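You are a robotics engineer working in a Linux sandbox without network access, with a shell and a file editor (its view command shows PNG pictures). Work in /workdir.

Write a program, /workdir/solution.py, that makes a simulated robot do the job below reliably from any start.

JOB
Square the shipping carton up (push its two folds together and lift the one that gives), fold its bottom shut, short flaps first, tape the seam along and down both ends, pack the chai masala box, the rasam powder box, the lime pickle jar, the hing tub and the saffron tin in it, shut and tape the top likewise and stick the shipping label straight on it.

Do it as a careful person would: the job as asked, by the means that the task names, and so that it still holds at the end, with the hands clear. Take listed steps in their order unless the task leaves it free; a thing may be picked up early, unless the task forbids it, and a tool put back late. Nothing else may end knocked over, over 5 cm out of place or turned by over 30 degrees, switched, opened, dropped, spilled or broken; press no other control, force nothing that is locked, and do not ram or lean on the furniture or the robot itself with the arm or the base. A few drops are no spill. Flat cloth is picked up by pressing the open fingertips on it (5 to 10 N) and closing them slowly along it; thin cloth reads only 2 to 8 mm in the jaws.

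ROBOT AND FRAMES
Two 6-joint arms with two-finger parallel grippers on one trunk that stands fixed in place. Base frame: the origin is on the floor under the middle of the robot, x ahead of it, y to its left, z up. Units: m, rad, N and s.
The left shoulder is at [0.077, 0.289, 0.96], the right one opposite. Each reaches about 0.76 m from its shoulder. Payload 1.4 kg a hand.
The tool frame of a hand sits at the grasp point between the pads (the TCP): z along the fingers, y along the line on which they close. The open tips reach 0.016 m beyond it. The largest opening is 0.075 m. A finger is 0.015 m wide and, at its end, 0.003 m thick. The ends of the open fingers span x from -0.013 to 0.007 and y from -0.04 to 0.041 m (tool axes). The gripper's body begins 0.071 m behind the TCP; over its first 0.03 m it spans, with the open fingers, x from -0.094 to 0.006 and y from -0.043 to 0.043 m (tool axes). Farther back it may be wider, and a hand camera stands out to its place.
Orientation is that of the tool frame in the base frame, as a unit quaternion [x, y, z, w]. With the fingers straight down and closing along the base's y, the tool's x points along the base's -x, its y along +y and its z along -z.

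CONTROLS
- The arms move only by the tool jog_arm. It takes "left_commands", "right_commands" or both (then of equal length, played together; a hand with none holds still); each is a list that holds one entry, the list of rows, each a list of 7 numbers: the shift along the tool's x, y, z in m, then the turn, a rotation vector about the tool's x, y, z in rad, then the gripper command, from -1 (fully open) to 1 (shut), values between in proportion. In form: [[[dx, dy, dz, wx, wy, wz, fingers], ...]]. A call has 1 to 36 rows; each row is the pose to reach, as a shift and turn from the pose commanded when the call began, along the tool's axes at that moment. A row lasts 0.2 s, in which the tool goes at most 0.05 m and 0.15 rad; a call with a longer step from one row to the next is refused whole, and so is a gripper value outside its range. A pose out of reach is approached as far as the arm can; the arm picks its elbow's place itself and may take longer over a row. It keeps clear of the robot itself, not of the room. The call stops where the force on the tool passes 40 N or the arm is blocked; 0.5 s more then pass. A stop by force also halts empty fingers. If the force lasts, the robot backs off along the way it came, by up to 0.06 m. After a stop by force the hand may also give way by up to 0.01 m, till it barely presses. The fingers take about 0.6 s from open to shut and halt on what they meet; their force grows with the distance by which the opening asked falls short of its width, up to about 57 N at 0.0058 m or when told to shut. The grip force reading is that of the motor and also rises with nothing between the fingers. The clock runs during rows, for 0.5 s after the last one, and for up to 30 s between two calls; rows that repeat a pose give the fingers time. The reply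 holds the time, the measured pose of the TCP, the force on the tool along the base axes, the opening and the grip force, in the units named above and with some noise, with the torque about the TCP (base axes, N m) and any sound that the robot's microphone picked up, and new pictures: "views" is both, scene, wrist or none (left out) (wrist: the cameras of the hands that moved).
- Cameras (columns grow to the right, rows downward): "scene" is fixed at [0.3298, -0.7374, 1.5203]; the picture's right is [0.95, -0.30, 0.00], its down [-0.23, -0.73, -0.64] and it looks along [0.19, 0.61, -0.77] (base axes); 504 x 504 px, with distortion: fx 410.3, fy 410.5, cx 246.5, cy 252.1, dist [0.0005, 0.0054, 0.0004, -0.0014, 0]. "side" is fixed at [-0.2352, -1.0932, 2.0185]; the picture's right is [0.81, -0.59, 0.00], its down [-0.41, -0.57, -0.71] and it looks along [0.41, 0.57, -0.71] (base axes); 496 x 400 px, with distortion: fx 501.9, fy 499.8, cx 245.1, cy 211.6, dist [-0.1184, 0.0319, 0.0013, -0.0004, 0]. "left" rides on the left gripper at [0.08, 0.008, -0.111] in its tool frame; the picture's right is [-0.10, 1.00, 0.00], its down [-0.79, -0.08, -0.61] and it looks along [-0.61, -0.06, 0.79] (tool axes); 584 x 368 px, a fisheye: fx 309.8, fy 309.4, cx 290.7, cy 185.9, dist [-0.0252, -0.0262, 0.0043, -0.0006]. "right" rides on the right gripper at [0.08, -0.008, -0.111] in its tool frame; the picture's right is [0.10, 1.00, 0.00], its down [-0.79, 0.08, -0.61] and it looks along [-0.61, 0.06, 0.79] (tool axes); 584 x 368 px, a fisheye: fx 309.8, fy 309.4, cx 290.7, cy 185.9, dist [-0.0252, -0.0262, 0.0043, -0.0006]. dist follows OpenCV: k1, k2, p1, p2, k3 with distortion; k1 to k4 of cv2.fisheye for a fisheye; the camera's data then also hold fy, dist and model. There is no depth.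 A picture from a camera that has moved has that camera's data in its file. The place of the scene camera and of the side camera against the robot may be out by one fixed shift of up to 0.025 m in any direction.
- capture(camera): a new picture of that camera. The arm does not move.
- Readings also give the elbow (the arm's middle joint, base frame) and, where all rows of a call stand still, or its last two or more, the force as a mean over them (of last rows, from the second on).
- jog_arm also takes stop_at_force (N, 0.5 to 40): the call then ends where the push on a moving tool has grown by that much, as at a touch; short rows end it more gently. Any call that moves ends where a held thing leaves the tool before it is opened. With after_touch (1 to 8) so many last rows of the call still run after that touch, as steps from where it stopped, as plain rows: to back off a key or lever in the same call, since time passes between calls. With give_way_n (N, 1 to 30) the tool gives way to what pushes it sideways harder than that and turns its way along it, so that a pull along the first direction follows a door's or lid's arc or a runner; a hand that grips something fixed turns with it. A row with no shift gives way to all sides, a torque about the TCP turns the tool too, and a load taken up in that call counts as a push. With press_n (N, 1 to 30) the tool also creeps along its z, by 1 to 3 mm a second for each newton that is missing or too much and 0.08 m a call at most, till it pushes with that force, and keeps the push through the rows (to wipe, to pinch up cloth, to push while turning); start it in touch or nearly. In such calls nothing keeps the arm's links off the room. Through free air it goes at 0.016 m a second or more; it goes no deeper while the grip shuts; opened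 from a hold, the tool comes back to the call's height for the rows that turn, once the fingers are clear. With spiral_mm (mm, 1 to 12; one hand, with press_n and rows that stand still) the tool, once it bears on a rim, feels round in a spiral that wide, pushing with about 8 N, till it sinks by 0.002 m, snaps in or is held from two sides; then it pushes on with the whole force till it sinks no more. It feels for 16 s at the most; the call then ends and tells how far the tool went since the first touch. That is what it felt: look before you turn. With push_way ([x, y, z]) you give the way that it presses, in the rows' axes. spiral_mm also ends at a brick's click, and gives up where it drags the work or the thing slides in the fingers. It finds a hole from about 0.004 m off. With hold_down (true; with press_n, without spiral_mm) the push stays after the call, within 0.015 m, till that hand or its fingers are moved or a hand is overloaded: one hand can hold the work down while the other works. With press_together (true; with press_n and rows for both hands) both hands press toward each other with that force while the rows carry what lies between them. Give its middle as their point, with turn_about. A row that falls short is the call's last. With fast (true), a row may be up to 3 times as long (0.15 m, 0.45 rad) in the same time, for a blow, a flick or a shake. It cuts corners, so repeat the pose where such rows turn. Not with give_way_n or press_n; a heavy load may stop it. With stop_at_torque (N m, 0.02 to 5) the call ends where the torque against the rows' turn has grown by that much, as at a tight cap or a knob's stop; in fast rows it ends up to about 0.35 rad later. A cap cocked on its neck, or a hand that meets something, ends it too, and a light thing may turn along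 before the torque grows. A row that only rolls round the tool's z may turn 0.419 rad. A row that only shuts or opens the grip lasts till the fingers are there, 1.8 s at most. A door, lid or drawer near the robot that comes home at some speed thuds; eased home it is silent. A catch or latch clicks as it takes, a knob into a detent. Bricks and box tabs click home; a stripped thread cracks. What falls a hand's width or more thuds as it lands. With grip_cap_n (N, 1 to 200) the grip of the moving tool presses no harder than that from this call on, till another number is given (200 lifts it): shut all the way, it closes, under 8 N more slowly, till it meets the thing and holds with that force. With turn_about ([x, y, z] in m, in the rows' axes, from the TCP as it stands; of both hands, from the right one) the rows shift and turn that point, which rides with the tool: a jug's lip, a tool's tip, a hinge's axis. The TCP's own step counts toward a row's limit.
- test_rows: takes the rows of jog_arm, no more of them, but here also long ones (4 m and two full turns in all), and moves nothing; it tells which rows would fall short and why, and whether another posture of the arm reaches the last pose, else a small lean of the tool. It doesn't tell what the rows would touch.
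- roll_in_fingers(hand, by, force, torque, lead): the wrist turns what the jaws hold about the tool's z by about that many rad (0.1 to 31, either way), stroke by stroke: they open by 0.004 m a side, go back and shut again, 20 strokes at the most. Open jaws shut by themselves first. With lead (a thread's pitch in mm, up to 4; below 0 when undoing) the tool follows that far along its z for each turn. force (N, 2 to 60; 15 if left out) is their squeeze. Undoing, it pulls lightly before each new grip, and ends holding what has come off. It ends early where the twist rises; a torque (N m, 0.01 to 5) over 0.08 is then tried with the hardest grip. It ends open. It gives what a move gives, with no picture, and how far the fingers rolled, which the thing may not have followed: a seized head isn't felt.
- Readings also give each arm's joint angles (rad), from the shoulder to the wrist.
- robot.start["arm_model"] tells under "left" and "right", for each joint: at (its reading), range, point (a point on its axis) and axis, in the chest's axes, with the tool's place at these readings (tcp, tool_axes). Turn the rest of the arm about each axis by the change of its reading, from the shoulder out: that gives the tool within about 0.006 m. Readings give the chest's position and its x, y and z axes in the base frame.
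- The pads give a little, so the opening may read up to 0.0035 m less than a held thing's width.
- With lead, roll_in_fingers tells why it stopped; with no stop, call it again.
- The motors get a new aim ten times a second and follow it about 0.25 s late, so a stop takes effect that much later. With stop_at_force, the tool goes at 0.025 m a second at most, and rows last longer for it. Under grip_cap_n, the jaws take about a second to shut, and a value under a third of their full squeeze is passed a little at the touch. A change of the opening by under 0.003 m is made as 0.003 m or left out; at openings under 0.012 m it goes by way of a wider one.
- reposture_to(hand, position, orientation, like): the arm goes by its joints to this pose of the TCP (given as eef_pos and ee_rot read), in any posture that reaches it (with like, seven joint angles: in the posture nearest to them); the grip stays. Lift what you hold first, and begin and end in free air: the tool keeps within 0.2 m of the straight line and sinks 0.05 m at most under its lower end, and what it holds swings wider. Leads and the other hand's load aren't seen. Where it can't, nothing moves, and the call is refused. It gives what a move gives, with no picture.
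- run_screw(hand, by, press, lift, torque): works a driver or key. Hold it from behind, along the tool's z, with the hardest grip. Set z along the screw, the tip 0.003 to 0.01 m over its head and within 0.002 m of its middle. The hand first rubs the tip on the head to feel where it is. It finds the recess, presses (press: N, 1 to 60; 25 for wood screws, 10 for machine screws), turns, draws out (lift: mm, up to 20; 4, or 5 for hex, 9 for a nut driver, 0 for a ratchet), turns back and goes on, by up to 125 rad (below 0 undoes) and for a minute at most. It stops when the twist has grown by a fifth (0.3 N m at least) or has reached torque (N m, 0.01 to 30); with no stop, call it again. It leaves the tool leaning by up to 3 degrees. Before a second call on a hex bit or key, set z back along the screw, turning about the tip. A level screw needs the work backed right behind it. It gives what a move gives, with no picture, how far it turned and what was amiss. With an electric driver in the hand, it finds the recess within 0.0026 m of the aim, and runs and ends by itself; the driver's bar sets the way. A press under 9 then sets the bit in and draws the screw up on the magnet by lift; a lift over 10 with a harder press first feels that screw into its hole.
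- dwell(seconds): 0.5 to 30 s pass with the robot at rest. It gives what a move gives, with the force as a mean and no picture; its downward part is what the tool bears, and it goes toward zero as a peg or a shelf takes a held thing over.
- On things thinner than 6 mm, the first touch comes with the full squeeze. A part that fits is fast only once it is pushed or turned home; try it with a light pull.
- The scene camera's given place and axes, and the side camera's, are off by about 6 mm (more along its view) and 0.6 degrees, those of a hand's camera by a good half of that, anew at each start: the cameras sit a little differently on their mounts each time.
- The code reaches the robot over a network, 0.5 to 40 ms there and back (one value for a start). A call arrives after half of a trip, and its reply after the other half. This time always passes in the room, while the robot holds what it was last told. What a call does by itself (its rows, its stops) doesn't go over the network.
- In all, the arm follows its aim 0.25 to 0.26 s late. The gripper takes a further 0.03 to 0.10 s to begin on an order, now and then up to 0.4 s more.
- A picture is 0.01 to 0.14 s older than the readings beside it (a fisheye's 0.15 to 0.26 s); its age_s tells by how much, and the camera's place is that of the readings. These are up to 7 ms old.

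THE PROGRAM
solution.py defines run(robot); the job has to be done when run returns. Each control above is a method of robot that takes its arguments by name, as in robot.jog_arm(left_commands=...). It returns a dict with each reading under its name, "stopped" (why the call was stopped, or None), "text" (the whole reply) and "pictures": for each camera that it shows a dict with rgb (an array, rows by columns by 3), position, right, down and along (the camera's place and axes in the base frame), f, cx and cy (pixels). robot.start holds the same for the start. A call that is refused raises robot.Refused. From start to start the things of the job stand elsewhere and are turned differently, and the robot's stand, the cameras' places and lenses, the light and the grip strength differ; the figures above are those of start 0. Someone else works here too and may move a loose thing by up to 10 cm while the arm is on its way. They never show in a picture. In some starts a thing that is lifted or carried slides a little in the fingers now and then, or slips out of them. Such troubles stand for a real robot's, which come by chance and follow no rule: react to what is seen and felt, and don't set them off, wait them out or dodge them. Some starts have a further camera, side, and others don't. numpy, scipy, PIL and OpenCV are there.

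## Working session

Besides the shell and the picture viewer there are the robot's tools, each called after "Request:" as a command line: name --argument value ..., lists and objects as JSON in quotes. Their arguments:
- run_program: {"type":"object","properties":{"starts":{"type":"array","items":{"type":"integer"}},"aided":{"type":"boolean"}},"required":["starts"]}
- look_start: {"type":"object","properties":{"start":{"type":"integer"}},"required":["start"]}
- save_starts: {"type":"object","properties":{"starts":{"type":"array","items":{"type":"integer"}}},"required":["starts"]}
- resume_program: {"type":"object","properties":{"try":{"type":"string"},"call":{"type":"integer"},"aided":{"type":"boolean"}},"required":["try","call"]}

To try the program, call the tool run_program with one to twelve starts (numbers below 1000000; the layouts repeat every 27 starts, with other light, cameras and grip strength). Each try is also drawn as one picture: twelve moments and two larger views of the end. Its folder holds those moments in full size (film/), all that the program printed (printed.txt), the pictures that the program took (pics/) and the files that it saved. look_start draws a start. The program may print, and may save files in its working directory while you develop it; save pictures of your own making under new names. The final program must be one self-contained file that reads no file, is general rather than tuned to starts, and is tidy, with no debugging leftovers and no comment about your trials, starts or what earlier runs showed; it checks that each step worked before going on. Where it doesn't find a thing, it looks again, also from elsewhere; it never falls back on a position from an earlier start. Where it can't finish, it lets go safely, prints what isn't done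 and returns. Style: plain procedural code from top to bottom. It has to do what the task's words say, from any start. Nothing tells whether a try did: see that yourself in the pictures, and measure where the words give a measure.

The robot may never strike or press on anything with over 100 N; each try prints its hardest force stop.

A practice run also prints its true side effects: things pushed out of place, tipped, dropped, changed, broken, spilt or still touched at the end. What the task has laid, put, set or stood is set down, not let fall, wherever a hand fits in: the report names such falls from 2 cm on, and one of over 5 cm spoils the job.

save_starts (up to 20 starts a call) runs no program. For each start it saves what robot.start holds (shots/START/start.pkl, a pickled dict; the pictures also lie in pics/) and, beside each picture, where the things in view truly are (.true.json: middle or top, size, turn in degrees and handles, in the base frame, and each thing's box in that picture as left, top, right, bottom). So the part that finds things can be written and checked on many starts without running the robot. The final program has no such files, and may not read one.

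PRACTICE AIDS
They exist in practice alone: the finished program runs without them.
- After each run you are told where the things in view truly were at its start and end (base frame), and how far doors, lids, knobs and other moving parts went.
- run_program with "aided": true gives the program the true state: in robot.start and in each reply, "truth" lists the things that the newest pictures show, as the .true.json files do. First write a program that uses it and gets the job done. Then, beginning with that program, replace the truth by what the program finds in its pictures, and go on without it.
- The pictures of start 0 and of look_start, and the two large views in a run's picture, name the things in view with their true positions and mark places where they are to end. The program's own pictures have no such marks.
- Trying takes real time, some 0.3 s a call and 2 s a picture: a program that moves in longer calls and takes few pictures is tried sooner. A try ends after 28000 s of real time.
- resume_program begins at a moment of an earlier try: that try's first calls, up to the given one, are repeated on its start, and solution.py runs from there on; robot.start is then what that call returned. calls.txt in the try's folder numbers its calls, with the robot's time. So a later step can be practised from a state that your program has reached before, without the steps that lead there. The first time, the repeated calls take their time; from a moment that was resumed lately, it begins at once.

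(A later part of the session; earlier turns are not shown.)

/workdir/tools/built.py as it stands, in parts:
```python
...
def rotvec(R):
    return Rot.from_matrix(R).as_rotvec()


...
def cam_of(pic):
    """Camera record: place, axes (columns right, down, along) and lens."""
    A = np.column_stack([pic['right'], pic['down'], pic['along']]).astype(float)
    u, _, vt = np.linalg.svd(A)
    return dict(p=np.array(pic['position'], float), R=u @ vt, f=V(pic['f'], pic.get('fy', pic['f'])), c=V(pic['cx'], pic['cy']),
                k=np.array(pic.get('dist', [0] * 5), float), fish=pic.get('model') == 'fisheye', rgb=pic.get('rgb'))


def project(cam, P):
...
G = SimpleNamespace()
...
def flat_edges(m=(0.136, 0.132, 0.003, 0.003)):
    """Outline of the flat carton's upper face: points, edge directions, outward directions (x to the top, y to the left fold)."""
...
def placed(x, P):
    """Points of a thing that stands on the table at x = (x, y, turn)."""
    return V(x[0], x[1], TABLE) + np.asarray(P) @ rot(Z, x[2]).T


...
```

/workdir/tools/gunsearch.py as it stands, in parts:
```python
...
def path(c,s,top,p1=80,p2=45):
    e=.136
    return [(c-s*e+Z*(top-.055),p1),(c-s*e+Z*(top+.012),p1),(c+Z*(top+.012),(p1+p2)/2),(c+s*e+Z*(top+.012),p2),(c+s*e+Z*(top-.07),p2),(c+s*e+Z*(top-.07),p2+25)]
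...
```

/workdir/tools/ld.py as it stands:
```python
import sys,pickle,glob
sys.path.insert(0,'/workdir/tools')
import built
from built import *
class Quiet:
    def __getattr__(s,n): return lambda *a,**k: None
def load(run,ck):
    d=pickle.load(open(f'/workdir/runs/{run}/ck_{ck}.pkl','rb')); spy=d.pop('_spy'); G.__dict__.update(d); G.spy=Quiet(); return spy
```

View /workdir/v/a.png

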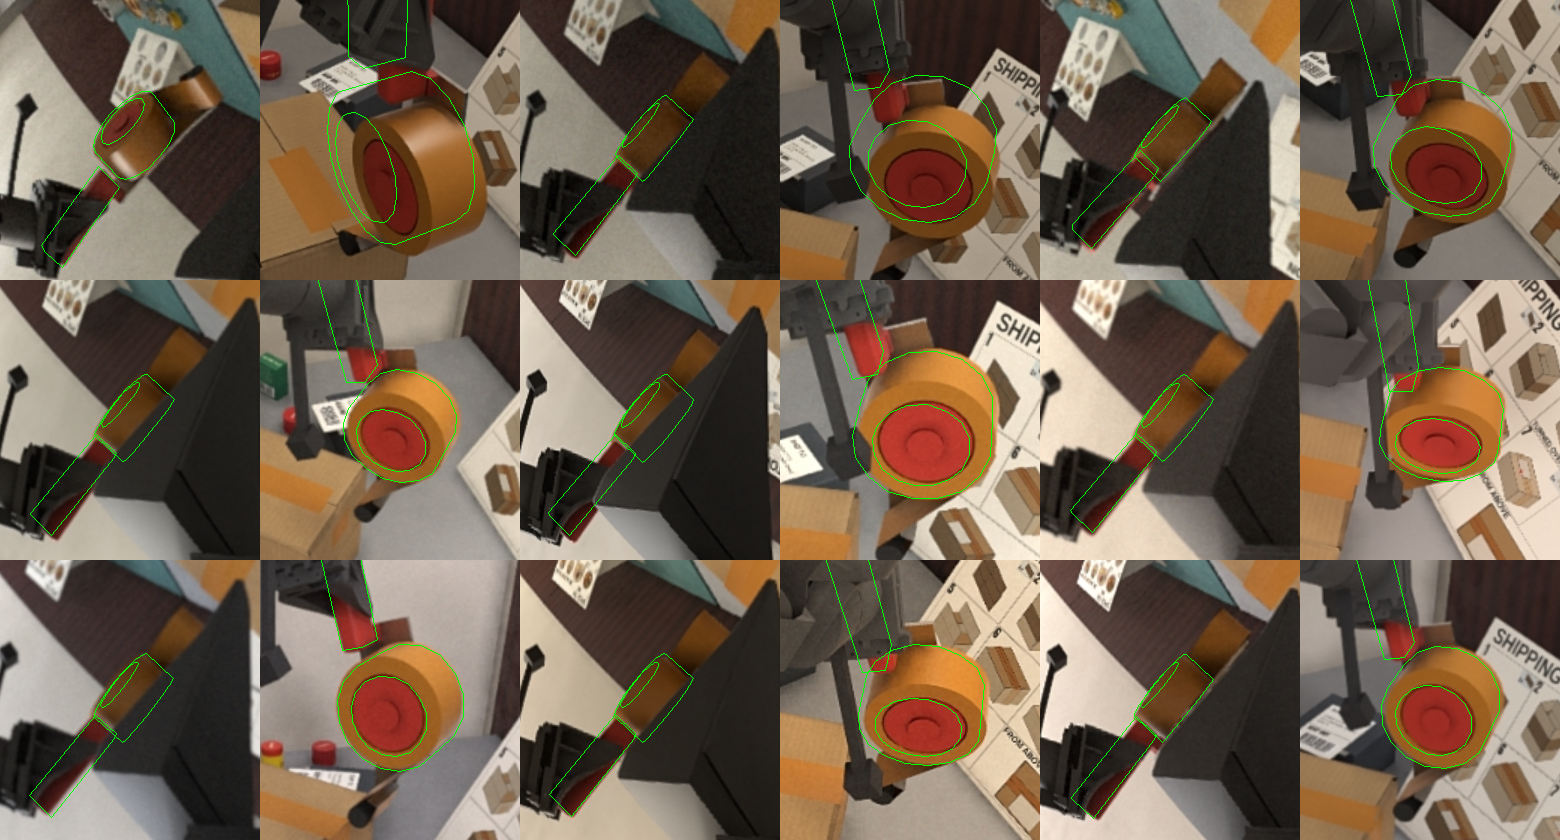

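```bash
cd /workdir && sed -n 120,218p src/vision.py; cat > /tmp/c.py <<'E'
import sys; sys.path.insert(0,'/workdir/tools')
from ld import *
import glob,os
for f in sorted(glob.glob('/workdir/runs/*/ck_1.pkl')):
    run=f.split('/')[3]
    if run<'079': continue
    d=pickle.load(open(f,'rb')); print(run,d.get('watchers'),list(d['fixed']),end=' ; ')
E
python3 /tmp/c.py; ls runs/100_start12/pics | head -60 | grep png | tr '\n' ' '
```

```text
    return np.stack([*np.meshgrid(xs, ys, indexing='ij'), np.full((len(xs), len(ys)), z)], -1)


def find_flat(cams):
    """Place (x, y, turn) of the flat carton from whole pictures, or None."""
    P = ground(0.1, 0.95, -0.7, 0.3, TABLE + 0.012, 0.005)
    vote = np.zeros(P.shape[:2], np.float32)
    for cam in cams:
        brown(cam)
        px = project(cam, P)
        rb, rg, g = sample(cam['rb'], px), sample(cam['rg'], px), sample(cam['im'][..., 1], px)
        vote += in_view(cam, px, 2) * (g > 60) * (is_card(rb, rg) * 1.0 - (np.abs(rb) < 0.15) * (g < 200))
    k = np.arange(-56, 57) * 0.005
    a, b = np.meshgrid(k, k, indexing='ij')
    best = (0, None)
    for t in np.radians(np.arange(-90, 90, 2)):
        u, v = np.abs(a * math.cos(t) + b * math.sin(t)), np.abs(b * math.cos(t) - a * math.sin(t))
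        inner, outer = (u < 0.134) & (v < 0.204), (u < 0.164) & (v < 0.234)
        score = cv2.filter2D(vote, -1, (inner * 2.0 - outer).astype(np.float32) / outer.sum(), borderType=cv2.BORDER_CONSTANT)
        i = np.unravel_index(score.argmax(), score.shape)
        if score[i] > best[0]:
            best = (score[i], V(*P[i][:2], t))
    return best[1] if best[0] > 0.35 * len(cams) else None


def slot_side(cam):
    """Positive if a sighting of the flat carton has the dark slots between the flaps on the side where the model has them."""
    def dark(y):
        P = np.array([[[s * u, y + d, 0.012] for d in np.arange(-0.01, 0.0101, 0.001)] for s in (-1, 1) for u in np.linspace(0.062, 0.122, 7)])
        px = project(dict(cam, p=cam['seen'][0], R=cam['seen'][1]), P)
        g, ok = sample(cam['im'][..., 1], px), is_card(sample(cam['rb'], px), sample(cam['rg'], px)) & in_view(cam, px, 2)
        return ((1 - g.min(1) / np.median(g, 1)) * (ok[:, 0] & ok[:, -1])).sum()
    return dark(0.035) - dark(-0.035)


def nudged(cam, x):
    return dict(cam, p=cam['p'] + x[:3], R=turned(x[3:6]) @ cam['R'])


def sight_flat(cam, flat, reaches=(36, 28, 18, 10, 5, 3)):
    """The camera's place in the flat carton's frame, with the root of its information matrix, or None."""
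    brown(cam)
    P, D, N = flat_edges()
    A = rot(Z, flat[2])
    cam, x = dict(cam, p=A.T @ (cam['p'] - V(*flat[:2], TABLE)), R=A.T @ cam['R']), np.zeros(6)
    for reach in reaches:
        ok, hit, n = find_edges(nudged(cam, x), P, D, N, reach)
        if ok.sum() < 25:
            return None
        fit = least_squares(lambda x: np.r_[((project(nudged(cam, x), P[ok]) - hit[ok]) * n[ok]).sum(1), x * reach / V(.2, .2, .2, 1, 1, 1)],
                            x, loss='cauchy', f_scale=max(0.4, reach / 8), max_nfev=12)
        x = fit.x
    good = np.abs(fit.fun[:-6]) < 1.0
    if good.sum() < 40 or good.mean() < 0.75:
        return None
    cam = nudged(cam, x)
    keep = np.nonzero(ok)[0][good]
    J = np.stack([((project(nudged(cam, e * 1e-5), P[keep]) - project(cam, P[keep])) * n[keep]).sum(1) / 1e-5 for e in np.eye(6)], 1)
    cov = np.linalg.inv(J.T @ J + np.eye(6)) * 1.5 ** 2 + np.diag(V(.0008, .0008, .0008, .002, .002, .002) ** 2)
    return cam['p'], cam['R'], np.linalg.cholesky(np.linalg.inv(cov)).T


def finger_tip(cams):
    """Picture place of the shut fingertips; only the gripper is dark in all of a hand's pictures."""
    g = np.percentile([c['rgb'][110:200, 250:335].astype(np.float32).mean(2) for c in cams], 70, axis=0)
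    g = cv2.resize(g, None, fx=4, fy=4, interpolation=cv2.INTER_LINEAR)
    body = g < (np.median(g[300:, 140:200]) + np.median(g[:60])) / 2
    n, lab = cv2.connectedComponents(body.astype(np.uint8))
    body = lab == np.bincount(lab[-1][lab[-1] > 0]).argmax()
    top = int(np.argmax(body.sum(1) >= 16))
    return V(250 + (np.nonzero(body[top + 6:top + 18])[1].mean() + 0.5) / 4 - 0.5, 110 + top / 4 - 0.5)


def adjust(shots, tips, flat):
    """Fits both arms' unknowns and the carton's place to the hand cameras' sightings of the flat carton."""
    def misfit(x):
        A, c = rot(Z, x[46]), V(x[44], x[45], TABLE)
        out = []
        for i, h in enumerate(HANDS):
            arm = x[22 * i:22 * i + 22]
            sag_of = np.r_[0, arm[6:10], 0]
            for s in shots:
                if s['name'] == h and s['seen']:
                    p, R = eye(h, *place_of(h, s['q'] + arm[:6] + sag_of * s['weight'] - BACKLASH * s['way'], arm), arm)
                    out.append(s['seen'][2] @ np.r_[A.T @ (p - c) - s['seen'][0], cv2.Rodrigues(A.T @ R @ s['seen'][1].T)[0].ravel()])
            p, R = eye(h, np.zeros(3), np.eye(3), arm)
            out.append((project(dict(tips[h][0], p=p, R=R), V(0.0055, 0, 0.016)) - tips[h][1]) / 1.0)
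            out.append((arm - ARM_MEAN) / ARM_SPREAD)
            out.append((place_of(h, usual[h] + arm[:6] + sag_of * load[h], arm)[0] - fk(h, usual[h])[0]) / 0.005)
        return np.concatenate(out)
    usual = {h: ik(h, root(h) * V(1, 0.5, 0) + V(0.36, 0, 0.85), lean(0, 15))[0] for h in HANDS}
    load = {h: weight(h, usual[h]) for h in HANDS}
    for s in shots:
        s['weight'] = weight(s['name'], s['q'])
    fit = least_squares(misfit, np.r_[G.arm['left'], G.arm['right'], flat], loss='soft_l1', f_scale=2.0, x_scale=np.r_[ARM_SPREAD, ARM_SPREAD, .01, .01, .02], max_nfev=10)
    G.arm = {'left': fit.x[:22], 'right': fit.x[22:44]}
    for s in shots:
        s['p'], s['R'] = eye(s['name'], *place_of(s['name'], s['q'] + unseen(s['name'], s['q'], s['way'], G.arm[s['name']])))
    return fit.x[44:], math.sqrt((fit.fun ** 2).mean())
080_start0 ['scene', 'side'] ['scene', 'side'] ; 080_start5 ['scene', 'side'] ['scene', 'side'] ; 081_start1 ['scene', 'side'] ['scene', 'side'] ; 081_start10 ['scene', 'side'] ['scene', 'side'] ; 081_start12 ['scene', 'side'] ['side'] ; 081_start23 ['scene', 'side'] ['scene', 'side'] ; 082_start1 ['scene', 'side'] ['scene', 'side'] ; 082_start12 ['scene', 'side'] ['side'] ; 082_start5 ['scene', 'side'] ['scene', 'side'] ; 094_start1 ['scene', 'side'] ['scene', 'side'] ; 094_start10 ['scene', 'side'] ['scene', 'side'] ; 094_start12 ['scene', 'side'] ['side'] ; 098_start0 ['scene', 'side'] ['scene', 'side'] ; 098_start1 ['scene', 'side'] ['scene', 'side'] ; 098_start12 ['scene', 'side'] ['side'] ; 098_start2 ['scene', 'side'] ['scene', 'side'] ; 098_start3 ['scene', 'side'] ['scene', 'side'] ; 098_start37 ['scene', 'side'] ['scene', 'side'] ; 098_start9 ['scene', 'side'] ['scene', 'side'] ; 100_start0 ['scene', 'side'] ['scene', 'side'] ;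 100_start1 ['scene', 'side'] ['scene', 'side'] ; 100_start12 ['scene', 'side'] ['scene', 'side'] ; 100_start2 ['scene', 'side'] ['scene', 'side'] ; 100_start3 ['scene', 'side'] ['scene', 'side'] ; 100_start5 ['scene', 'side'] ['scene', 'side'] ; 100_start7 ['scene', 'side'] ['scene', 'side'] ; 100_start9 ['scene', 'side'] ['scene', 'side'] ; 000_left.png 000_right.png 000_scene.png 000_side.png 001_scene.png 004_left.png 004_right.png 005_left.png 005_right.png 007_left.png 007_right.png 009_left.png 009_right.png 010_left.png 010_right.png 012_left.png 012_right.png 013_left.png 013_right.png 015_left.png 015_right.png 016_left.png 016_right.png 019_scene.png 020_scene.png 021_side.png 023_left.png 024_right.png 027_left.png 028_right.png 
```

```bash
cd /workdir && cat > /tmp/c.py <<'E'
import sys; sys.path.insert(0,'/workdir/tools')
from ld import *
import json,glob
from PIL import Image
tiles=[]
for s in (12,0,1,2,3,5,7,9):
  load(f'100_start{s}',1)
  for name in G.watchers:
    f=[f for f in sorted(glob.glob(f'/workdir/runs/100_start{s}/pics/0[12]*_{name}.png')) if int(f.split('/')[-1][:3])<26][-1]
    j=json.load(open(glob.glob(f'/workdir/runs/100_start{s}/pics/000_{name}.json')[0])); j['rgb']=np.array(Image.open(f).convert('RGB'))
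    cam=dict(cam_of(j),name=name); p,R=G.fixed[name]
    print(s,name,((p-cam['p'])*1e3).round(),np.degrees(rotvec(R@cam['R'].T)).round(1))
    if s==12:
        im=cv2.resize(cam['rgb'][...,::-1],None,fx=1.6,fy=1.6); P=flat_edges()[0]; P=placed(G.flat,P)
        for c,col in ((cam,(0,0,255)),(dict(cam,p=p,R=R),(0,255,0))):
            for x in project(c,P): cv2.circle(im,tuple((x*1.6+.3).astype(int).tolist()),1,col,-1)
        tiles.append(np.pad(im,((0,900),(0,0),(0,0)))[:820])
cv2.imwrite('/workdir/v/a.png',np.hstack(tiles))
E
python3 /tmp/c.py
```

```text
12 scene [ 35.  24. -73.] [ 1.1 -0.2  0.7]
12 side [ -1.   2. -10.] [-0.4  0.2 -0.1]
0 scene [11. 16. -8.] [ 0.3 -0.1  0.7]
0 side [ 14.   5. -13.] [-0.2 -0.  -0. ]
1 scene [ -5.   0. -12.] [0.2 0.3 0.3]
1 side [ -1.  -5. -10.] [-0.1  0.  -0.3]
2 scene [ 19.   4. -17.] [0.2 0.1 0.1]
2 side [  1.   2. -10.] [-0.1 -0.1  0.3]
3 scene [  6.   3. -19.] [ 0.   0.2 -0. ]
3 side [  9.   5. -14.] [-0.1  0.   0.3]
5 scene [  4.  -6. -18.] [0.2 0.2 0.1]
5 side [-0.  2. -4.] [-0.1  0.1 -0. ]
7 scene [ 19.  -1. -21.] [-0.2  0.3  0.5]
7 side [ 15.  -1. -16.] [ 0.2 -0.3  0.7]
9 scene [  4.   4. -21.] [-0.5  0.   0.1]
9 side [ -6.   2. -16.] [ 0.2 -0.1  0.3]
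```

View /workdir/v/a.png

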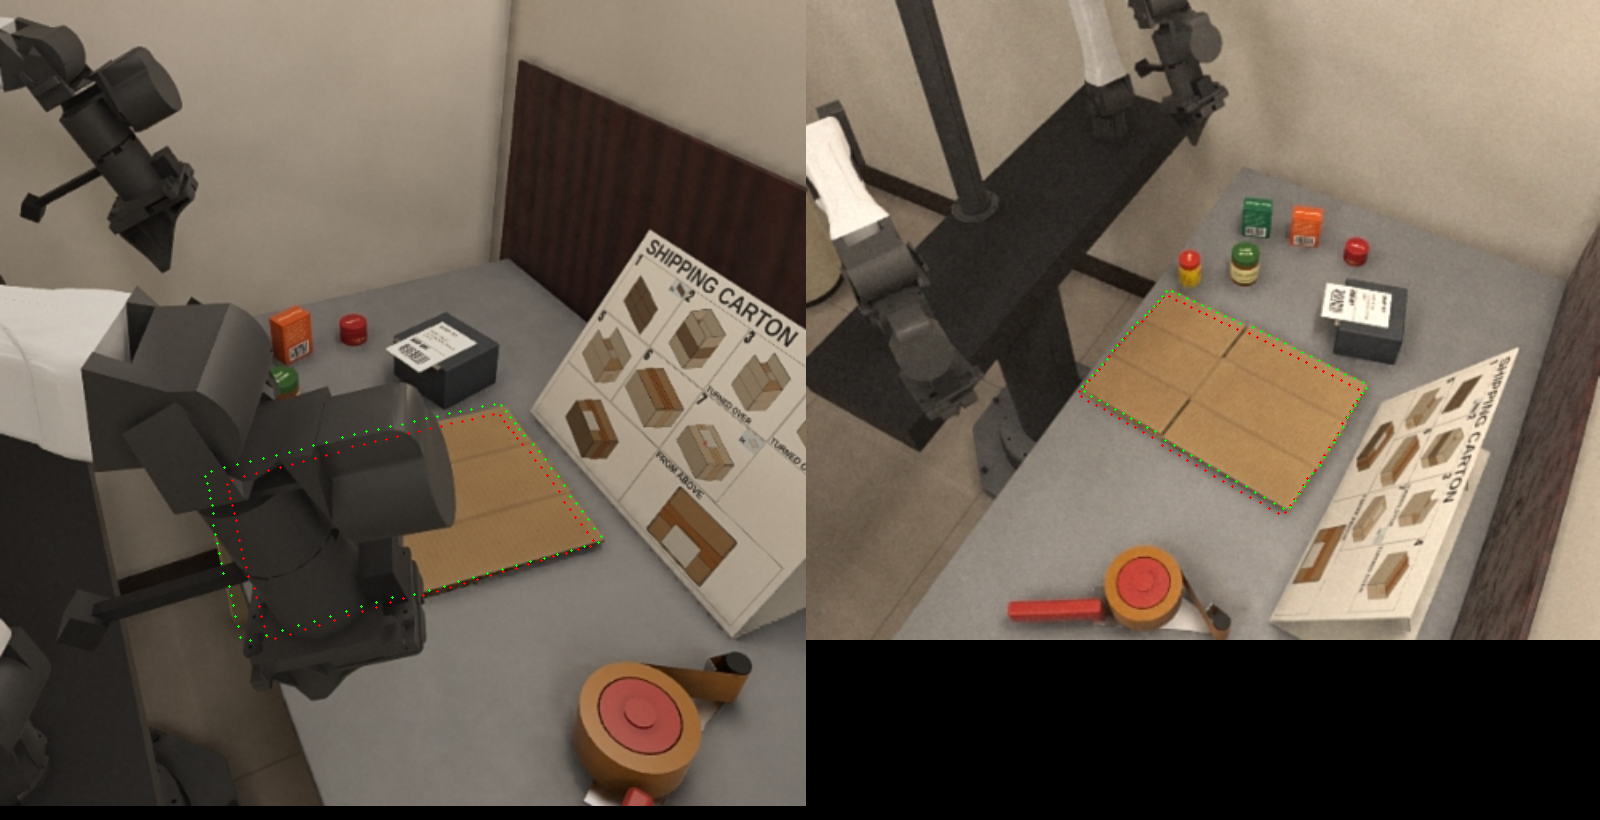

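```bash
cd /workdir && sed -n '/gripped gun/,/== ckpt 1/p' runs/100_start5/log.txt | grep -v eased | head -30 | cut -c1-170; for r in 087 090; do echo "## $r"; grep -B6 -A12 "left the tool" runs/${r}_start5/log.txt | grep -v eased | cut -c1-150 | tail -22; done; ls shots | wc -l; ls shots | sort -n | tr '\n' ' '; grep -h "gun" runs/090_start5/printed.txt | head -3; sed -n 1,234p src/erect.py | grep -n "def \|bring\|park" 
```

```text
[36 64s]    gripped gun 0.0219 59.2
[44 75s]      err gun [-2.  2.] -1 tilt 0
[44 75s]    in the way ['rasam powder box']
[49 78s]    found rasam powder box [0.3366 0.1143 1.4038] 0.95 0.81
[49 78s]      err rasam powder box [5. 0.] -2 tilt 0
[52 83s]    gripped rasam powder box 0.0332 0.034
[53 86s]    >> stopped in row 6 (left hand): the held thing left the tool; the commanded pose is now the measured one [0.9, -0.5, -0.3] [-0.4, -0.8, 0.0]
[62 98s]    found rasam powder box [0.3524 0.1529 1.691 ] 0.96 0.87
[67 101s]    found rasam powder box [0.3545 0.1558 1.7172] 0.93 0.72
[67 101s]      err rasam powder box [5. 1.] 0 tilt 0
[72 108s]    gripped rasam powder box 0.0332 0.034
[77 115s]    put rasam powder box 0.0332 [-2. -1.  4.]
[79 117s] == ckpt 1 call 79 16:41:22 cpu 7
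[225 376s]    gripped gun 0.0219 59
[229 388s]      gun tack true-model vuz [-2.  0. -9.] tilt 90 90 roller [  -1. -101.   48.]
[230 390s]    >> heard: rip, rip
[230 390s]      gun tack pressed true-model vuz [ 0. -1. -5.] tilt 92 91 roller [  6. -77.  19.]
[231 393s]    >> heard: rip, rip
[232 396s]    >> heard: snap
[237 403s]    box [ 0.446 -0.128] 1 far=98 near=91 1.00/0.98 err [-3.  3.] -1 | 
[240 412s]    short of [2. 2. 2.] [ 4.  1. -2.]
[245 418s]    box [ 0.439 -0.135] 48 1.00/0.98 err [-1.  2.] 0 | 
[253 430s]    >> heard: rip
[254 431s]      gun leg true-model vuz [-2. -3. -6.] tilt 90 90 roller [  -2. -129.  -42.]
[255 433s]    >> heard: rip
[255 433s]      gun leg true-model vuz [-3. -4. -5.] tilt 89 88 roller [ -10. -125.  -18.]
[256 434s]      gun leg trimmed true-model vuz [-3. -4. -5.] tilt 88 87 roller [  -7. -126.  -16.]
[260 441s]    >> heard: rip
[260 441s]      gun top true-model vuz [-2.  0. -3.] tilt 91 91 roller [  1. -95.  17.]
[261 444s]    >> heard: rip, rip
## 087
[169 310s] == 4 taping the bottom
[176 321s]    gun at hover [-0.002 -0.     0.02 ] 0.9916 0.8496
[176 321s]      err gun [-3.  1.] 0 tilt 0
[180 326s]    gripped gun 0.0219 58.4
[181 328s]    >> stopped in row 5 (right hand): the held thing left the tool; the commanded pose is now the measured  [0.1, -0.7, 3.5] [-0.1, 0.2, -1.
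[217 384s] TROUBLE the tape would not stick
## 090
[252 450s]      ~  [0.362, -0.194, 0.876] yaw -43
[252 450s]      gun leg true-model vuz [-3. -4. -6.] tilt 86 87 roller [  -8. -100.  -19.]
[253 452s]      ~  [0.361, -0.193, 0.876] yaw -44
[254 454s]    >> heard: snap
[257 460s]    laid False
[260 460s]    box [ 0.422 -0.127] 47 1.00/0.98 err [0. 1.] 1 | 
[261 466s]    >> heard: thud | stopped in row 25 (right hand): the held thing left the tool; the commanded pose is now the measured one [0.2, 0.4, 0.6
[270 481s]    found gun [ 0.634  -0.7768 -1.6271] 0.31 0.69
[278 495s]    found gun [ 0.6262 -0.7812 -1.6713] 0.31 0.69
[286 508s]    found gun [ 0.623  -0.7624 -1.7262] 0.42 0.69
[286 508s] TROUBLE the gun is not to be seen
67
0 1 2 3 4 5 6 7 8 9 10 11 12 13 14 15 16 17 18 19 20 21 22 23 24 25 26 27 28 29 30 31 32 33 34 35 36 37 38 39 40 41 42 43 44 45 46 47 48 49 50 51 52 53 54 55 56 57 58 59 60 61 62 63 64 65 66 7:def edge_pose(h, x, half, off, inward, along, gap=0.0, up=0.0, squeeze=0.0):
15:def drag_plan(x, goal):
23:    def ease(h, k, off, angles):
34:    def poses(k, **kw):
39:def flat_outline(x):
43:def room_for(poses, points):
48:def clear_away(zone):
56:        if not any(park(name) for name in near + sorted(GOODS.keys() - near, key=lambda name: G.at[name][1])):
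61:def make_good(poses):
76:def align(x):
99:def fold_poses(x, along):
105:    def poses(angle, squeeze=0.0, down=0.0, press=0.0, past=0.003, gap=0.0, up=0.0):
116:def opening(x):
118:    def some(along):
125:def crack(poses, force):
141:def bend_open(x, along):
160:def note_lying(x):
165:def square_up():
187:def pinched(h):
192:def raise_poses(x, goal):
196:    def at(k, tilt, wrist, bend=None, lower=0.0, off=0.0, grip=1.0):
210:def stand_up():
```

View /workdir/runs/090_start5/film.png

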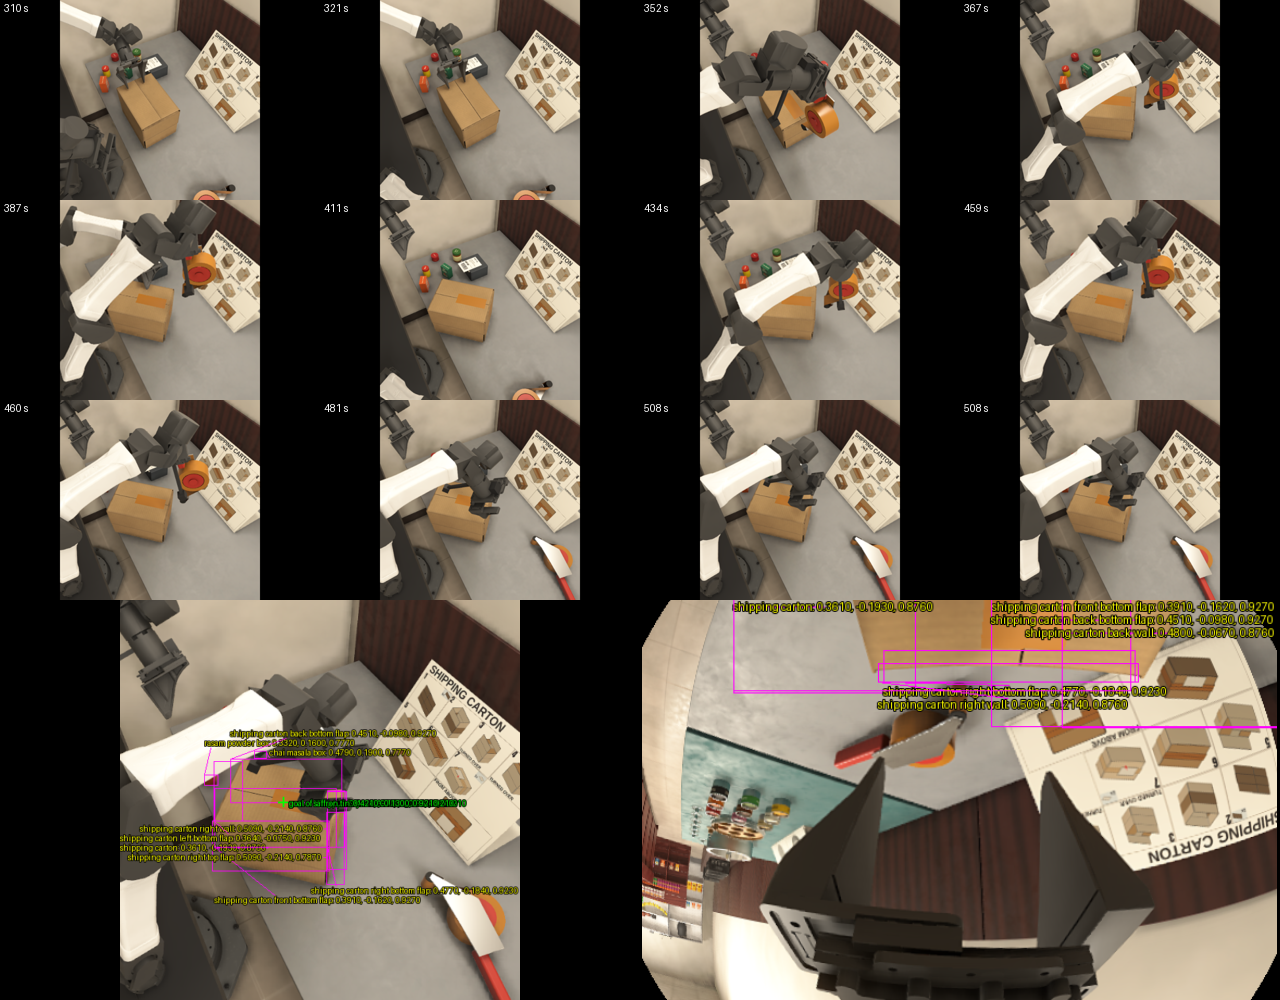

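```bash
cd /workdir && cp -r src bak/src_100 && cat src/erect.py && cat tools/sub.py tools/dry.py tools/build.py
```

```text
from handling import *

# How far the fingertips reach past an edge on which the hand's body rests.
REST = 0.084


def edge_pose(h, x, half, off, inward, along, gap=0.0, up=0.0, squeeze=0.0):
    """Shut fingertips on the table with their flat side against the left or right edge of the flat carton at x."""
    A, s = rot(Z, x[2]), SIDE[h]
    up += math.sin(deg(along)) * (0.005 if along > 0 else -0.011)
    R = A @ rot(Y, -deg(along)) @ lean(-90 * s, inward, -90 * s)
    return (*tip(placed(x, V(off, s * (half + 0.003 + gap), up)), R), 1.0, -s * squeeze * A @ Y)


def drag_plan(x, goal):
    """A way to slide the flat carton toward a goal between two fingertips: by its folds, or by its ends while it lies crosswise.

    Returns the poses as a function of the share of the way, and where the carton then lies."""
    quarter = math.copysign(math.pi / 2, x[2]) if abs(x[2]) > deg(55) else 0.0
    half, start, end = 0.134 if quarter else 0.205, V(x[0], x[1], x[2] - quarter), V(*goal, -quarter / 2)
    leans = [V(inward, along) for inward in (12, 2, 22, -10) for along in (10, 20, 0, 30, -10, 40, -20, -30)]

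    def ease(h, k, off, angles):
        return merit(h, [edge_pose(h, start + (end - start) * k, half, off, *angles, gap) for gap in (0, 0.02)], ('table', 'carton'), GOODS, 0.0)
    best = (-1, None, None)
    for off in (0, -0.05, 0.05, -0.1, 0.1):
        ends = {h: [max(leans, key=lambda a: ease(h, k, off, a)) for k in (0, 1)] for h in HANDS}
        worst = min(ease(h, k, off, a + (b - a) * k) for h, (a, b) in ends.items() for k in (0, 0.25, 0.5, 0.75, 1))
        if worst > best[0] + 0.003:
            best = (worst, off, ends)
    worst, off, ends = best
    log('   drag', x.round(3), round(worst, 3), off, ends)  # dev

    def poses(k, **kw):
        return {h: edge_pose(h, start + (end - start) * k, half, off, *(a + (b - a) * k), **kw) for h, (a, b) in ends.items()}
    return poses, end + V(0, 0, quarter)


def flat_outline(x):
    return placed(x, [(a, b, 0.02) for a in np.linspace(-0.136, 0.136, 9) for b in np.linspace(-0.205, 0.205, 13)])


def room_for(poses, points):
    """Balls that cover the left arm in some poses, and some points."""
    return np.vstack([np.column_stack([points, np.full(len(points), 0.015)])] + [np.column_stack(balls('left', reach('left', *e[:2]), 0.0)) for e in poses])


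def clear_away(zone):
    """Sets aside the goods that are in or near some balls, or in those that were cleared before."""
    G.needed = np.vstack([G.needed, zone])
    for _ in range(8):
        near = [name for name in GOODS if in_the_way(G.at[name], GOODS[name][2], 0.008)]
        if not near:
            return
        log('   in the way', near)  # dev
        if not any(park(name) for name in near + sorted(GOODS.keys() - near, key=lambda name: G.at[name][1])):
            break
    raise Trouble('the goods could not be cleared away')


def make_good(poses):
    """Two hands that slide a thing between them fall short of their poses; aims farther till they are there."""
    more = dict.fromkeys(HANDS, 0.0)
    across = unit(poses['left'][0] - poses['right'][0])
    for _ in range(3):
        short = {h: (poses[h][0] + poses[h][1] @ G.point[h] - fingertip(h)) * (1, 1, 0) for h in HANDS}
        apart = across * (across @ (short['left'] - short['right'])) / 2
        short = {h: short[h] - SIDE[h] * apart for h in HANDS}
        log('   short of', *((short[h] * 1000).round() for h in HANDS))  # dev
        if max(map(np.linalg.norm, short.values())) < 0.006:
            return
        more = {h: np.clip(more[h] + short[h], -0.03, 0.03) for h in HANDS}
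        together([{h: (poses[h][0] + more[h], *poses[h][1:]) for h in HANDS}] * 2, step=0.008)


def align(x):
    """Slides the flat carton to where it is opened; returns its place."""
    for attempt in range(6):
        recheck(GOODS)
        x[2] = (x[2] + math.pi) % (2 * math.pi) - math.pi
        if np.abs(x[:2] - G.bench).max() < 0.015 + 0.003 * attempt and abs(x[2]) < deg(4 + attempt):
            return x
        poses, end = drag_plan(x, G.bench)
        clear_away(room_for([poses(k, gap=gap)['left'] for k, gap in ((0, 0.02), (0, 0), (0.5, 0), (1, 0))], np.vstack([flat_outline(x + (end - x) * k) for k in (0.25, 0.5, 1)])))
        travel(poses(0, gap=0.02, up=0.03), grip=1.0)
        up = 0.003 - 0.001 * attempt
        together([poses(0, gap=0.014, up=0.012)], step=0.012)
        together([poses(0, gap=0.012, up=up)], step=0.003)
        settle(*HANDS)
        together([poses(0, up=up, squeeze=squeeze) for squeeze in (0, 2, 4)], step=0.006)
        together([poses(k, up=up, squeeze=4) for k in (0.5, 1, 1)], step=0.012, turn=0.06)
        make_good(poses(1, up=up, squeeze=4))
        together([poses(1, up=up), poses(1, gap=0.012, up=0.005), poses(1, gap=0.015, up=0.04)], step=0.012)
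        G.blocks['carton'] = block((*end[:2], TABLE + 0.007), end[2], (0.272, 0.41, 0.014))
        x = see_flat(end)
    raise Trouble('the flat carton could not be slid into place')


def fold_poses(x, along):
    """Poses of both hands on the folds of the carton at x as a function of the walls' angle.

    The right fingertips reach past their fold; at REST the hand's body bears on the top."""
    A = rot(Z, x[2])

    def poses(angle, squeeze=0.0, down=0.0, press=0.0, past=0.003, gap=0.0, up=0.0):
        left, right = V(0, 0.205, 0.004), V(0, 0.205 - LONG - WIDE * math.cos(deg(angle)), 0.004 + WIDE * math.sin(deg(angle)))
        push, share = A @ unit(right - left) * squeeze, np.interp(angle, (55, 90), (0, 1))
        tilt = max(8, angle - 100)
        L, R = A @ rot(Y, -deg(along + (30 - along) * share)) @ lean(-90, 15 + 18 * share, -90), A @ rot(Y, -deg(5)) @ lean(90, -tilt, 90)
        past = min(past, REST - 0.021 * math.tan(deg(tilt)))
        return {'left': (*tip(placed(x, left + V(0, 0.003 + gap, up - 0.004)), L), 1.0, push - Z * down),
                'right': (placed(x, right + V(0, -gap, up)) - R @ V(0, 0.002 + min(past / 4, 0.02), 0.016 - past), R, 1.0, -push - Z * press)}
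    return poses


def opening(x):
    """The left hand's lean along the fold that suits it best for opening the carton at x, and the room that the opening needs."""
    def some(along):
        return [fold_poses(x, along)(angle, gap=0.015)['left'] for angle in (0, 70, 90)]
    along = max((12, 18, 24, 30, 36), key=lambda along: merit('left', some(along)[:1], ('table', 'carton'), GOODS, 0.0))
    leaning = placed(x, [(a, 0.2 + up, up) for a in np.linspace(-0.136, 0.136, 9) for up in (0.03, 0.06, 0.09)])
    return along, room_for(some(along), np.vstack([flat_outline(x), leaning]))


def crack(poses, force):
    """Pushes the two folds together and lifts the right one; returns whether it gave."""
    travel(poses(0, gap=0.015, up=0.04), grip=1.0)
    together([poses(0, gap=0.012, up=0.008)], step=0.012)
    settle(*HANDS)
    together([poses(0, gap=0.01)], step=0.002)
    together([poses(0, 0, 3, gap=0.008)] + [poses(0, squeeze, 5) for squeeze in (0, 3, 5, 8, 8)], step=0.005)
    steps = [poses(0, squeeze, 6) for squeeze in (8, *np.linspace(10, force, 8), *np.linspace(force, 14, 4))]
    for s in steps:
        s['right'] = (s['right'][0] + Z * 0.034, *s['right'][1:3], s['right'][3] - Z)
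    together(steps, step=0.006)
    apart = np.linalg.norm(fingertip('left') - fingertip('right'))
    log('   crack', force, round(apart, 3), *((fingertip(h)[2] - TABLE).round(3) for h in HANDS))  # dev
    return apart > 0.37 and fingertip('right')[2] > TABLE + 0.02


def bend_open(x, along):
    """Raises the walls; then the right hand alone bends them well past square, since they spring back."""
    poses = fold_poses(x, along)
    together([poses(*e) for e in ((20, 12, 5), (30, 11, 5), (45, 9, 4, 0, 0.006), (60, 6, 4, 0, 0.01))], step=0.012)
    x = x + np.clip(lag('left')[1], -0.02, 0.02) * Y
    poses = fold_poses(x, along)
    together([poses(*e) for e in ((75, 4, 4, 0, 0.014), (90, 3, 3, 0, 0.018), (94, 3, 3, 0, 0.02))], step=0.012)
    log('   94', *((lag(h) * 1000).round() for h in HANDS))  # dev
    together([poses(97, 2, 2, 2, REST)] + [poses(99, 2, 2, 7, REST)] * 3, step=0.012)
    log('   99', *((lag(h) * 1000).round() for h in HANDS))  # dev
    go({'left': [poses(99)['left'], poses(99, gap=0.008, up=0.04)['left']]}, step=0.015)
    note_lying(V(*placed(x, V(0, 0.095, 0))[:2], x[2], 0))
    travel({'left': LOOKOUT['left']}, grip=-1.0)
    go({'right': [poses(angle, 1, 0, press, REST)['right'] for angle, press in ((110, 6), (120, 5), (130, 5), (137, 6), (137, 8), (137, 8))]}, step=0.012)
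    log('   138', (lag('right') * 1000).round())  # dev
    go({'right': [poses(angle, 0, 0, press, REST)['right'] for angle, press in ((130, 3), (115, 2), (100, 1), (85, 0))]}, step=0.015)
    go({'right': [poses(85, past=REST, gap=0.03, up=0.02)['right'], poses(85, gap=0.06, up=0.02)['right']]}, step=0.02)


def note_lying(x):
    G.lying = x
    G.blocks['carton'] = block((*x[:2], TABLE + WIDE / 2 * math.cos(x[3])), x[2], (0.272, LONG - WIDE * math.sin(x[3]), WIDE * math.cos(x[3]) + 0.004))


def square_up():
    """Opens the flat carton to a tube that lies on a long wall."""
    x = see_flat(G.flat)
    for attempt in range(4):
        x = align(x)
        along, zone = opening(x)
        clear_away(zone)
        poses = fold_poses(x, along)
        if crack(poses, 29 + 2 * attempt):
            bend_open(x, along)
        else:
            together([poses(0, gap=0.01, up=0.03), poses(0, gap=0.015, up=0.06)])
        guess = V(*placed(x, V(0, 0.075, 0))[:2], x[2], deg(-12))
        note_lying(guess)
        seen, sure = see_lying(guess)
        note_lying(seen)
        if sure > 0.9 and seen[3] > deg(-35):
            return
        x = see_flat(x)
    raise Trouble('the carton would not open')


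def pinched(h):
    """Whether a hand's shut fingers hold card or paper."""
    return G.r[h + '_width'] > 0.0012 or G.r[h + '_grasp_force'] > 1.12 * G.empty[h]


def raise_poses(x, goal):
    """The right hand's poses for standing the lying carton on its top flaps: it takes the upper bottom flap and draws the far edge toward a goal."""
    pivot, high = placed(x, V(0.133, WIDE / 2 * math.sin(x[3]), 0.005)), WIDE * math.cos(x[3]) - 0.002

    def at(k, tilt, wrist, bend=None, lower=0.0, off=0.0, grip=1.0):
        A = rot(Z, x[2] * (1 - k))
        hinge = pivot + (goal - pivot) * k + A @ rot(Y, deg(tilt)) @ V(-0.183, 0, high) - Z * lower
        B, F = A @ rot(Y, deg(90 - wrist)), A @ rot(Y, deg(90 - wrist if bend is None else bend))
        return tip(hinge - F @ X * FLAP + (B @ V(0.028, 0, off) if grip > 0.65 else (B + F) @ X * 0.014), B @ rot(Z, deg(-10)) @ lean(0, 90, -90), grip)
    p, R, _ = at(0, 0, 55, 0, 0, 0.012)
    reach = [(p - rot(Z, x[2]) @ X * 0.06, R, -1.0), (p, R, -1.0)]
    pinch = [(*at(0, 0, 55, 21, 0, 0.01)[:2], 0.2), at(0, 0, 55, grip=0.7)] + [at(0, 0, 55)] * 3
    drag = [at(k, tilt, 55 - 10 * k, None, 0.004 * k) for k, tilt in ((0.1, 4), (0.3, 12), (0.5, 21), (0.75, 32), (1, 42))]
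    over = [at(1, tilt, 45 - 17 * (tilt - 42) / 48, tilt + 2, 0.008, 0, grip) for tilt, grip in ((48, 0.6), (55, 0.4), (62, 0.2), (70, 0), (80, -0.2), (88, -0.4))]
    p, R, _ = over[-1]
    return reach, pinch, drag, over + [(p + V(-0.01, 0, 0.025), R, -0.8), (p + V(-0.03, 0, 0.05), R, -0.8)]


def stand_up():
    """Stands the lying carton up, bottom flaps on top."""
    for _ in range(3):
        goal = V(max(0.335, G.table[0] + 0.012), G.work[1] - 0.055, TABLE)
        reach, pinch, drag, over = raise_poses(G.lying, goal)
        travel({'right': reach[0]}, grip=-1.0)
        go({'right': reach[1:]}, step=0.02)
        go({'right': pinch}, step=0.008)
        log('   pinch', G.r['right_width'], G.r['right_grasp_force'])  # dev
        if pinched('right'):
            go({'right': drag}, step=0.015)
            go({'right': over}, step=0.012)
            set_box(c=V(goal[0] + 0.135, goal[1] + 0.03), psi=0.0, skew=deg(-20), legs=True, left=0, right=0, far=-5, near=0)
            see_box(*HANDS, free=('skew',))
            if G.box.sure > 0.9:
                return
            for name in panels(G.box.c, 0, 0, G.box.flaps, True):
                del G.blocks[name]
        else:
            go({'right': reach[::-1]}, step=0.02)
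        x, sure = see_lying(G.lying)
        note_lying(x)
        if sure < 0.85:
            break
    raise Trouble('the carton could not be stood up')
def sub(f,a,b,n=1):
    f=f if f[0]=='/' else '/workdir/src/'+f
    s=open(f).read(); assert s.count(a)>=1,(f,a); open(f,'w').write(s.replace(a,b,n))
def cut(f,name,new):
    """replaces the top-level def name by new text"""
    import re
    f='/workdir/src/'+f; s=open(f).read(); m=re.search(r'^def %s\(.*?(?=^\S|\Z)'%name,s,re.S|re.M); assert m,name
    m=re.search(r'^def %s\([^\n]*\n(?:(?:[ \t][^\n]*)?\n)*'%name,s,re.M)
    open(f,'w').write(s[:m.start()]+(new.strip('\n')+'\n\n\n' if new else '')+s[m.end():])
"""Kinematic dry run over layouts: dry.py [layouts]; reports the least joint margin and room per stage."""
import sys,os,json,glob,inspect; sys.path.insert(0,'/workdir/tools')
import built as B
from built import *
def truth(s):
    T={}
    for f in glob.glob(f'/workdir/shots/{s}/pics/*.true.json'):
        for t in json.load(open(f))['things']: T[t['name']]=t
    return T
class Quiet:
    def __getattr__(s,n): return lambda *a,**k: None
def dry(s,verbose=False,last=99):
    T=truth(s); st=pickle.load(open(f'/workdir/shots/{s}/start.pkl','rb')); G.__dict__.clear(); begin(SimpleNamespace(start=st)); G.r=dict(G.r); G.spy=Quiet(); G.watchers=[]; out=[]; worst={}; rows=[0]
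    G.say=lambda *a: (out.append(' '.join(map(str,a))) if verbose or 'route' in str(a[0]) and a[2]>.005 or 'clear' in a[0] else None)
    b,l=T['shipping carton back wall'],T['shipping carton left wall']; u=unit((V(*l['centre'])-V(*b['centre']))*V(1,1,0)); flat=V(*(V(*b['centre'])+u*.085)[:2],math.atan2(u[1],u[0])-math.pi/2)
    def fdrive(track,again=0,**kw):
        who=[f.function for f in inspect.stack(0) if f.filename.endswith('built.py') and f.function not in('go','together','travel','fingers','settle','ease','rips','press','<genexpr>')][0]
        for h,tr in track.items():
            for e in tr[::2]+tr[-1:]:
                q=e[0]; G.grip[h]=e[1]; p,R=place_of(h,q); m=min((q-LIM[:,0]).min(),(LIM[:,1]-q).min(),q[2]-.24017); P,r=balls(h,q)
                near={n:gaps(P[22*(n in('table','feeder','label')):],r[22*(n in('table','feeder','label')):],[bl]).min() for n,bl in G.blocks.items() if n[:5] not in('wall ','flap ','carto') and not(n=='table' and len(G.held[h])) and not (who in('pick','put') and n==getattr(G,'cur',None)) and not(who in('take_gun','lay_gun') and n in('gun','handle'))}
                o=other(h); M=whole(o,track[o][min(len(track[o])-1,[id(x) for x in tr].index(id(e)))][0] if o in track else G.q[o]); near['mate']=(np.linalg.norm(P[:,None]-M[0],axis=2)-r[:,None]-M[1]).min()
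                n=min(near,key=near.get); w=worst.setdefault((stage[0],who,h[0]),[9,9,'',''])
                if m<w[0]: w[0]=m; w[3]=f'j{np.argmin(np.minimum(q-LIM[:,0]-V(0,0,.205,0,0,0),LIM[:,1]-q))+1}'+(f' {q.round(2)} {p.round(3)}' if 'Q' in os.environ else '')
                if near[n]<w[1]: w[1:3]=near[n],n
            G.q[h]=tr[-1][0]
        rows[0]+=len(tr)+2.5; G.heard+='rip'
        w=getattr(G,'want',.0215); G.r.update(left_width=w if who in('pick','put') else .003,right_width=.0215 if who=='take_gun' else .003,left_grasp_force=58,right_grasp_force=58)
        return True
    B.drive=fdrive; B.pose=aim; B.settle=lambda *a,**k:None; B.dwell=lambda t:None; B.snap=lambda n:None
    def cal():
        G.empty={h:45 for h in HANDS}; G.q={h:solve(h,*LOOKOUT[h])[0] for h in HANDS}; return flat
    B.calibrate=cal
    edge=EDGE.get(s%27,(.3,.4,-.76,.72))
    B.find_edge=lambda c,ax,lo,hi,al: edge[0] if ax==0 else edge[1] if lo>0 else edge[2]
    B.find_leaflet=lambda c: V(edge[3],-.22,0)
    def thing(c,n,*a):
        G.cur=n
        if n in G.at: return G.at[n]
        t=T.get({'gun':'red tape gun','label':'shipping label'}.get(n,n)) or dict(centre=(flat[0],flat[1]-.32),yaw=10)
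        return V(*t['centre'][:2],deg(wrap(t['yaw']+90*(n=='label'))))
    B.fit_good=lambda c,n,x,t:x; B.recheck=lambda n:None; B.tape_seen=lambda w:np.ones(len(w),int); B.spot_thing=B.find_good=thing; B.find_label=lambda c,*a: G.at['label']; B.match=lambda c,sh,x,*a:(x,1,1)
    def sflat(g):
        look(*HANDS); G.blocks['carton']=block((*g[:2],TABLE+.007),g[2],(.272,.41,.014)); return V(*g)
    def sbox(*hands,free=(),close=()):
        look(*hands); G.box.sure=1
        for k in free:
            if k in('far','near') : G.box.flaps[k]=90
        return set_box()
    B.see_flat=sflat; B.see_box=sbox; B.see_lying=lambda g:(look(*HANDS) and g,1)
    ocrack,opick=ORIG; B.crack=lambda *a: ocrack(*a) or True
    def fpick(name,choose):
        def ch(x):
            g=choose(x); G.cur=name
            if g: G.want=g[3]-.001
            return g
        return opick(name,ch)
    B.pick=fpick; stage=[0]
    def fplaces():
        OP()
        if 'WORK' in os.environ: G.work=V(*eval(os.environ['WORK']))
    B.choose_places=fplaces
    def freach(h,p,R):
        q=OR(h,p,R)
        if G.eased>EE:
            who=[f.function for f in inspect.stack(0) if f.filename.endswith('built.py') and f.function not in('go','together','travel','fingers','settle','ease','rips','press','<genexpr>','<dictcomp>')][0]
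            k=f'{stage[0]}:{who}/{h[0]}'; eased[k]=max(eased.get(k,0),G.eased)
        return q
    B.roller_at=lambda box:(aim('right')[0]+aim('right')[1]@G.point['right']-box[0])@rot(Z,box[1])
    B.reach=freach; eased={}
    try:
        for i,(n,f) in enumerate(STEPS[:last+1]): stage[0]=i; f()
    except Trouble as e: out.append(f'TROUBLE {e} '+str({n[:4]:G.at[n].round(2).tolist() for n in (*GOODS,'label')}))
    bad=[f'{k[0]}:{k[1]}/{k[2]}'+(f' m{v[0]:.2f}{v[3]}' if v[0]<MM else '')+(f' {v[2]}{v[1]*1e3:.0f}' if v[1]<GG else '') for k,v in worst.items() if v[0]<MM or v[1]<GG]
    print(s,vars(G).get('bench'),vars(G).get('work'),f'{rows[0]*.2:.0f}s','|',', '.join(bad),'| eased',' '.join(f'{k}={v}' for k,v in eased.items())); [print('     ',o) for o in out]
ORIG=(B.crack,B.pick); OP=B.choose_places; OR=B.reach; EE=int(os.environ.get('EE',2)); MM=float(os.environ.get('MM',.085)); GG=float(os.environ.get('GG',.002))
EDGE=pickle.load(open('/workdir/data/edges.pkl','rb')) if os.path.exists('/workdir/data/edges.pkl') else {}
if __name__=='__main__':
    for s in map(int,sys.argv[1:]): dry(s,'V' in os.environ,int(os.environ.get('LAST',99)))
#!/usr/bin/env python
"""build.py final | build.py 'devrun args'  -> solution.py ; always writes tools/built.py (dev, importable)"""
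import sys,re
ORDER='geo motion space vision calib things carton scene handling erect fold seal pack job'.split()
def join(dev):
    imports,body=[],[]
    for m in ORDER+['harness']*dev:
        out=[]
        for l in open(f'/workdir/src/{m}.py').read().split('\n'):
            if re.match(r'from (%s) import \*'%'|'.join(ORDER),l): continue
            if re.match(r'(import|from) \S+',l): imports.append(l); continue
            if l.rstrip().endswith('# dev') and not dev: continue
            out.append(l)
        body.append('\n'.join(out).strip('\n'))
    std=sorted({l for l in imports if re.match(r'(import|from) (math|re|types|itertools|pickle)',l)},key=lambda l:(l[0]=='f',l)); rest=sorted(set(imports)-set(std),key=lambda l:(l[0]=='f',l))
    head=open('/workdir/src/head.txt').read()
    return re.sub(r'\n{4,}','\n\n\n',head+'\n'.join(std)+'\n\n'+'\n'.join(rest)+'\n\n'+'\n\n\n'.join(body)+'\n')
open('/workdir/tools/built.py','w').write(join(True))
if len(sys.argv)>1:
    open('/workdir/solution.py','w').write(join(False) if sys.argv[1]=='final' else join(True)+(open(sys.argv[2]).read() if len(sys.argv)>2 else '')+f'\ndef run(robot):\n    devrun(robot,{sys.argv[1]})\n')
```

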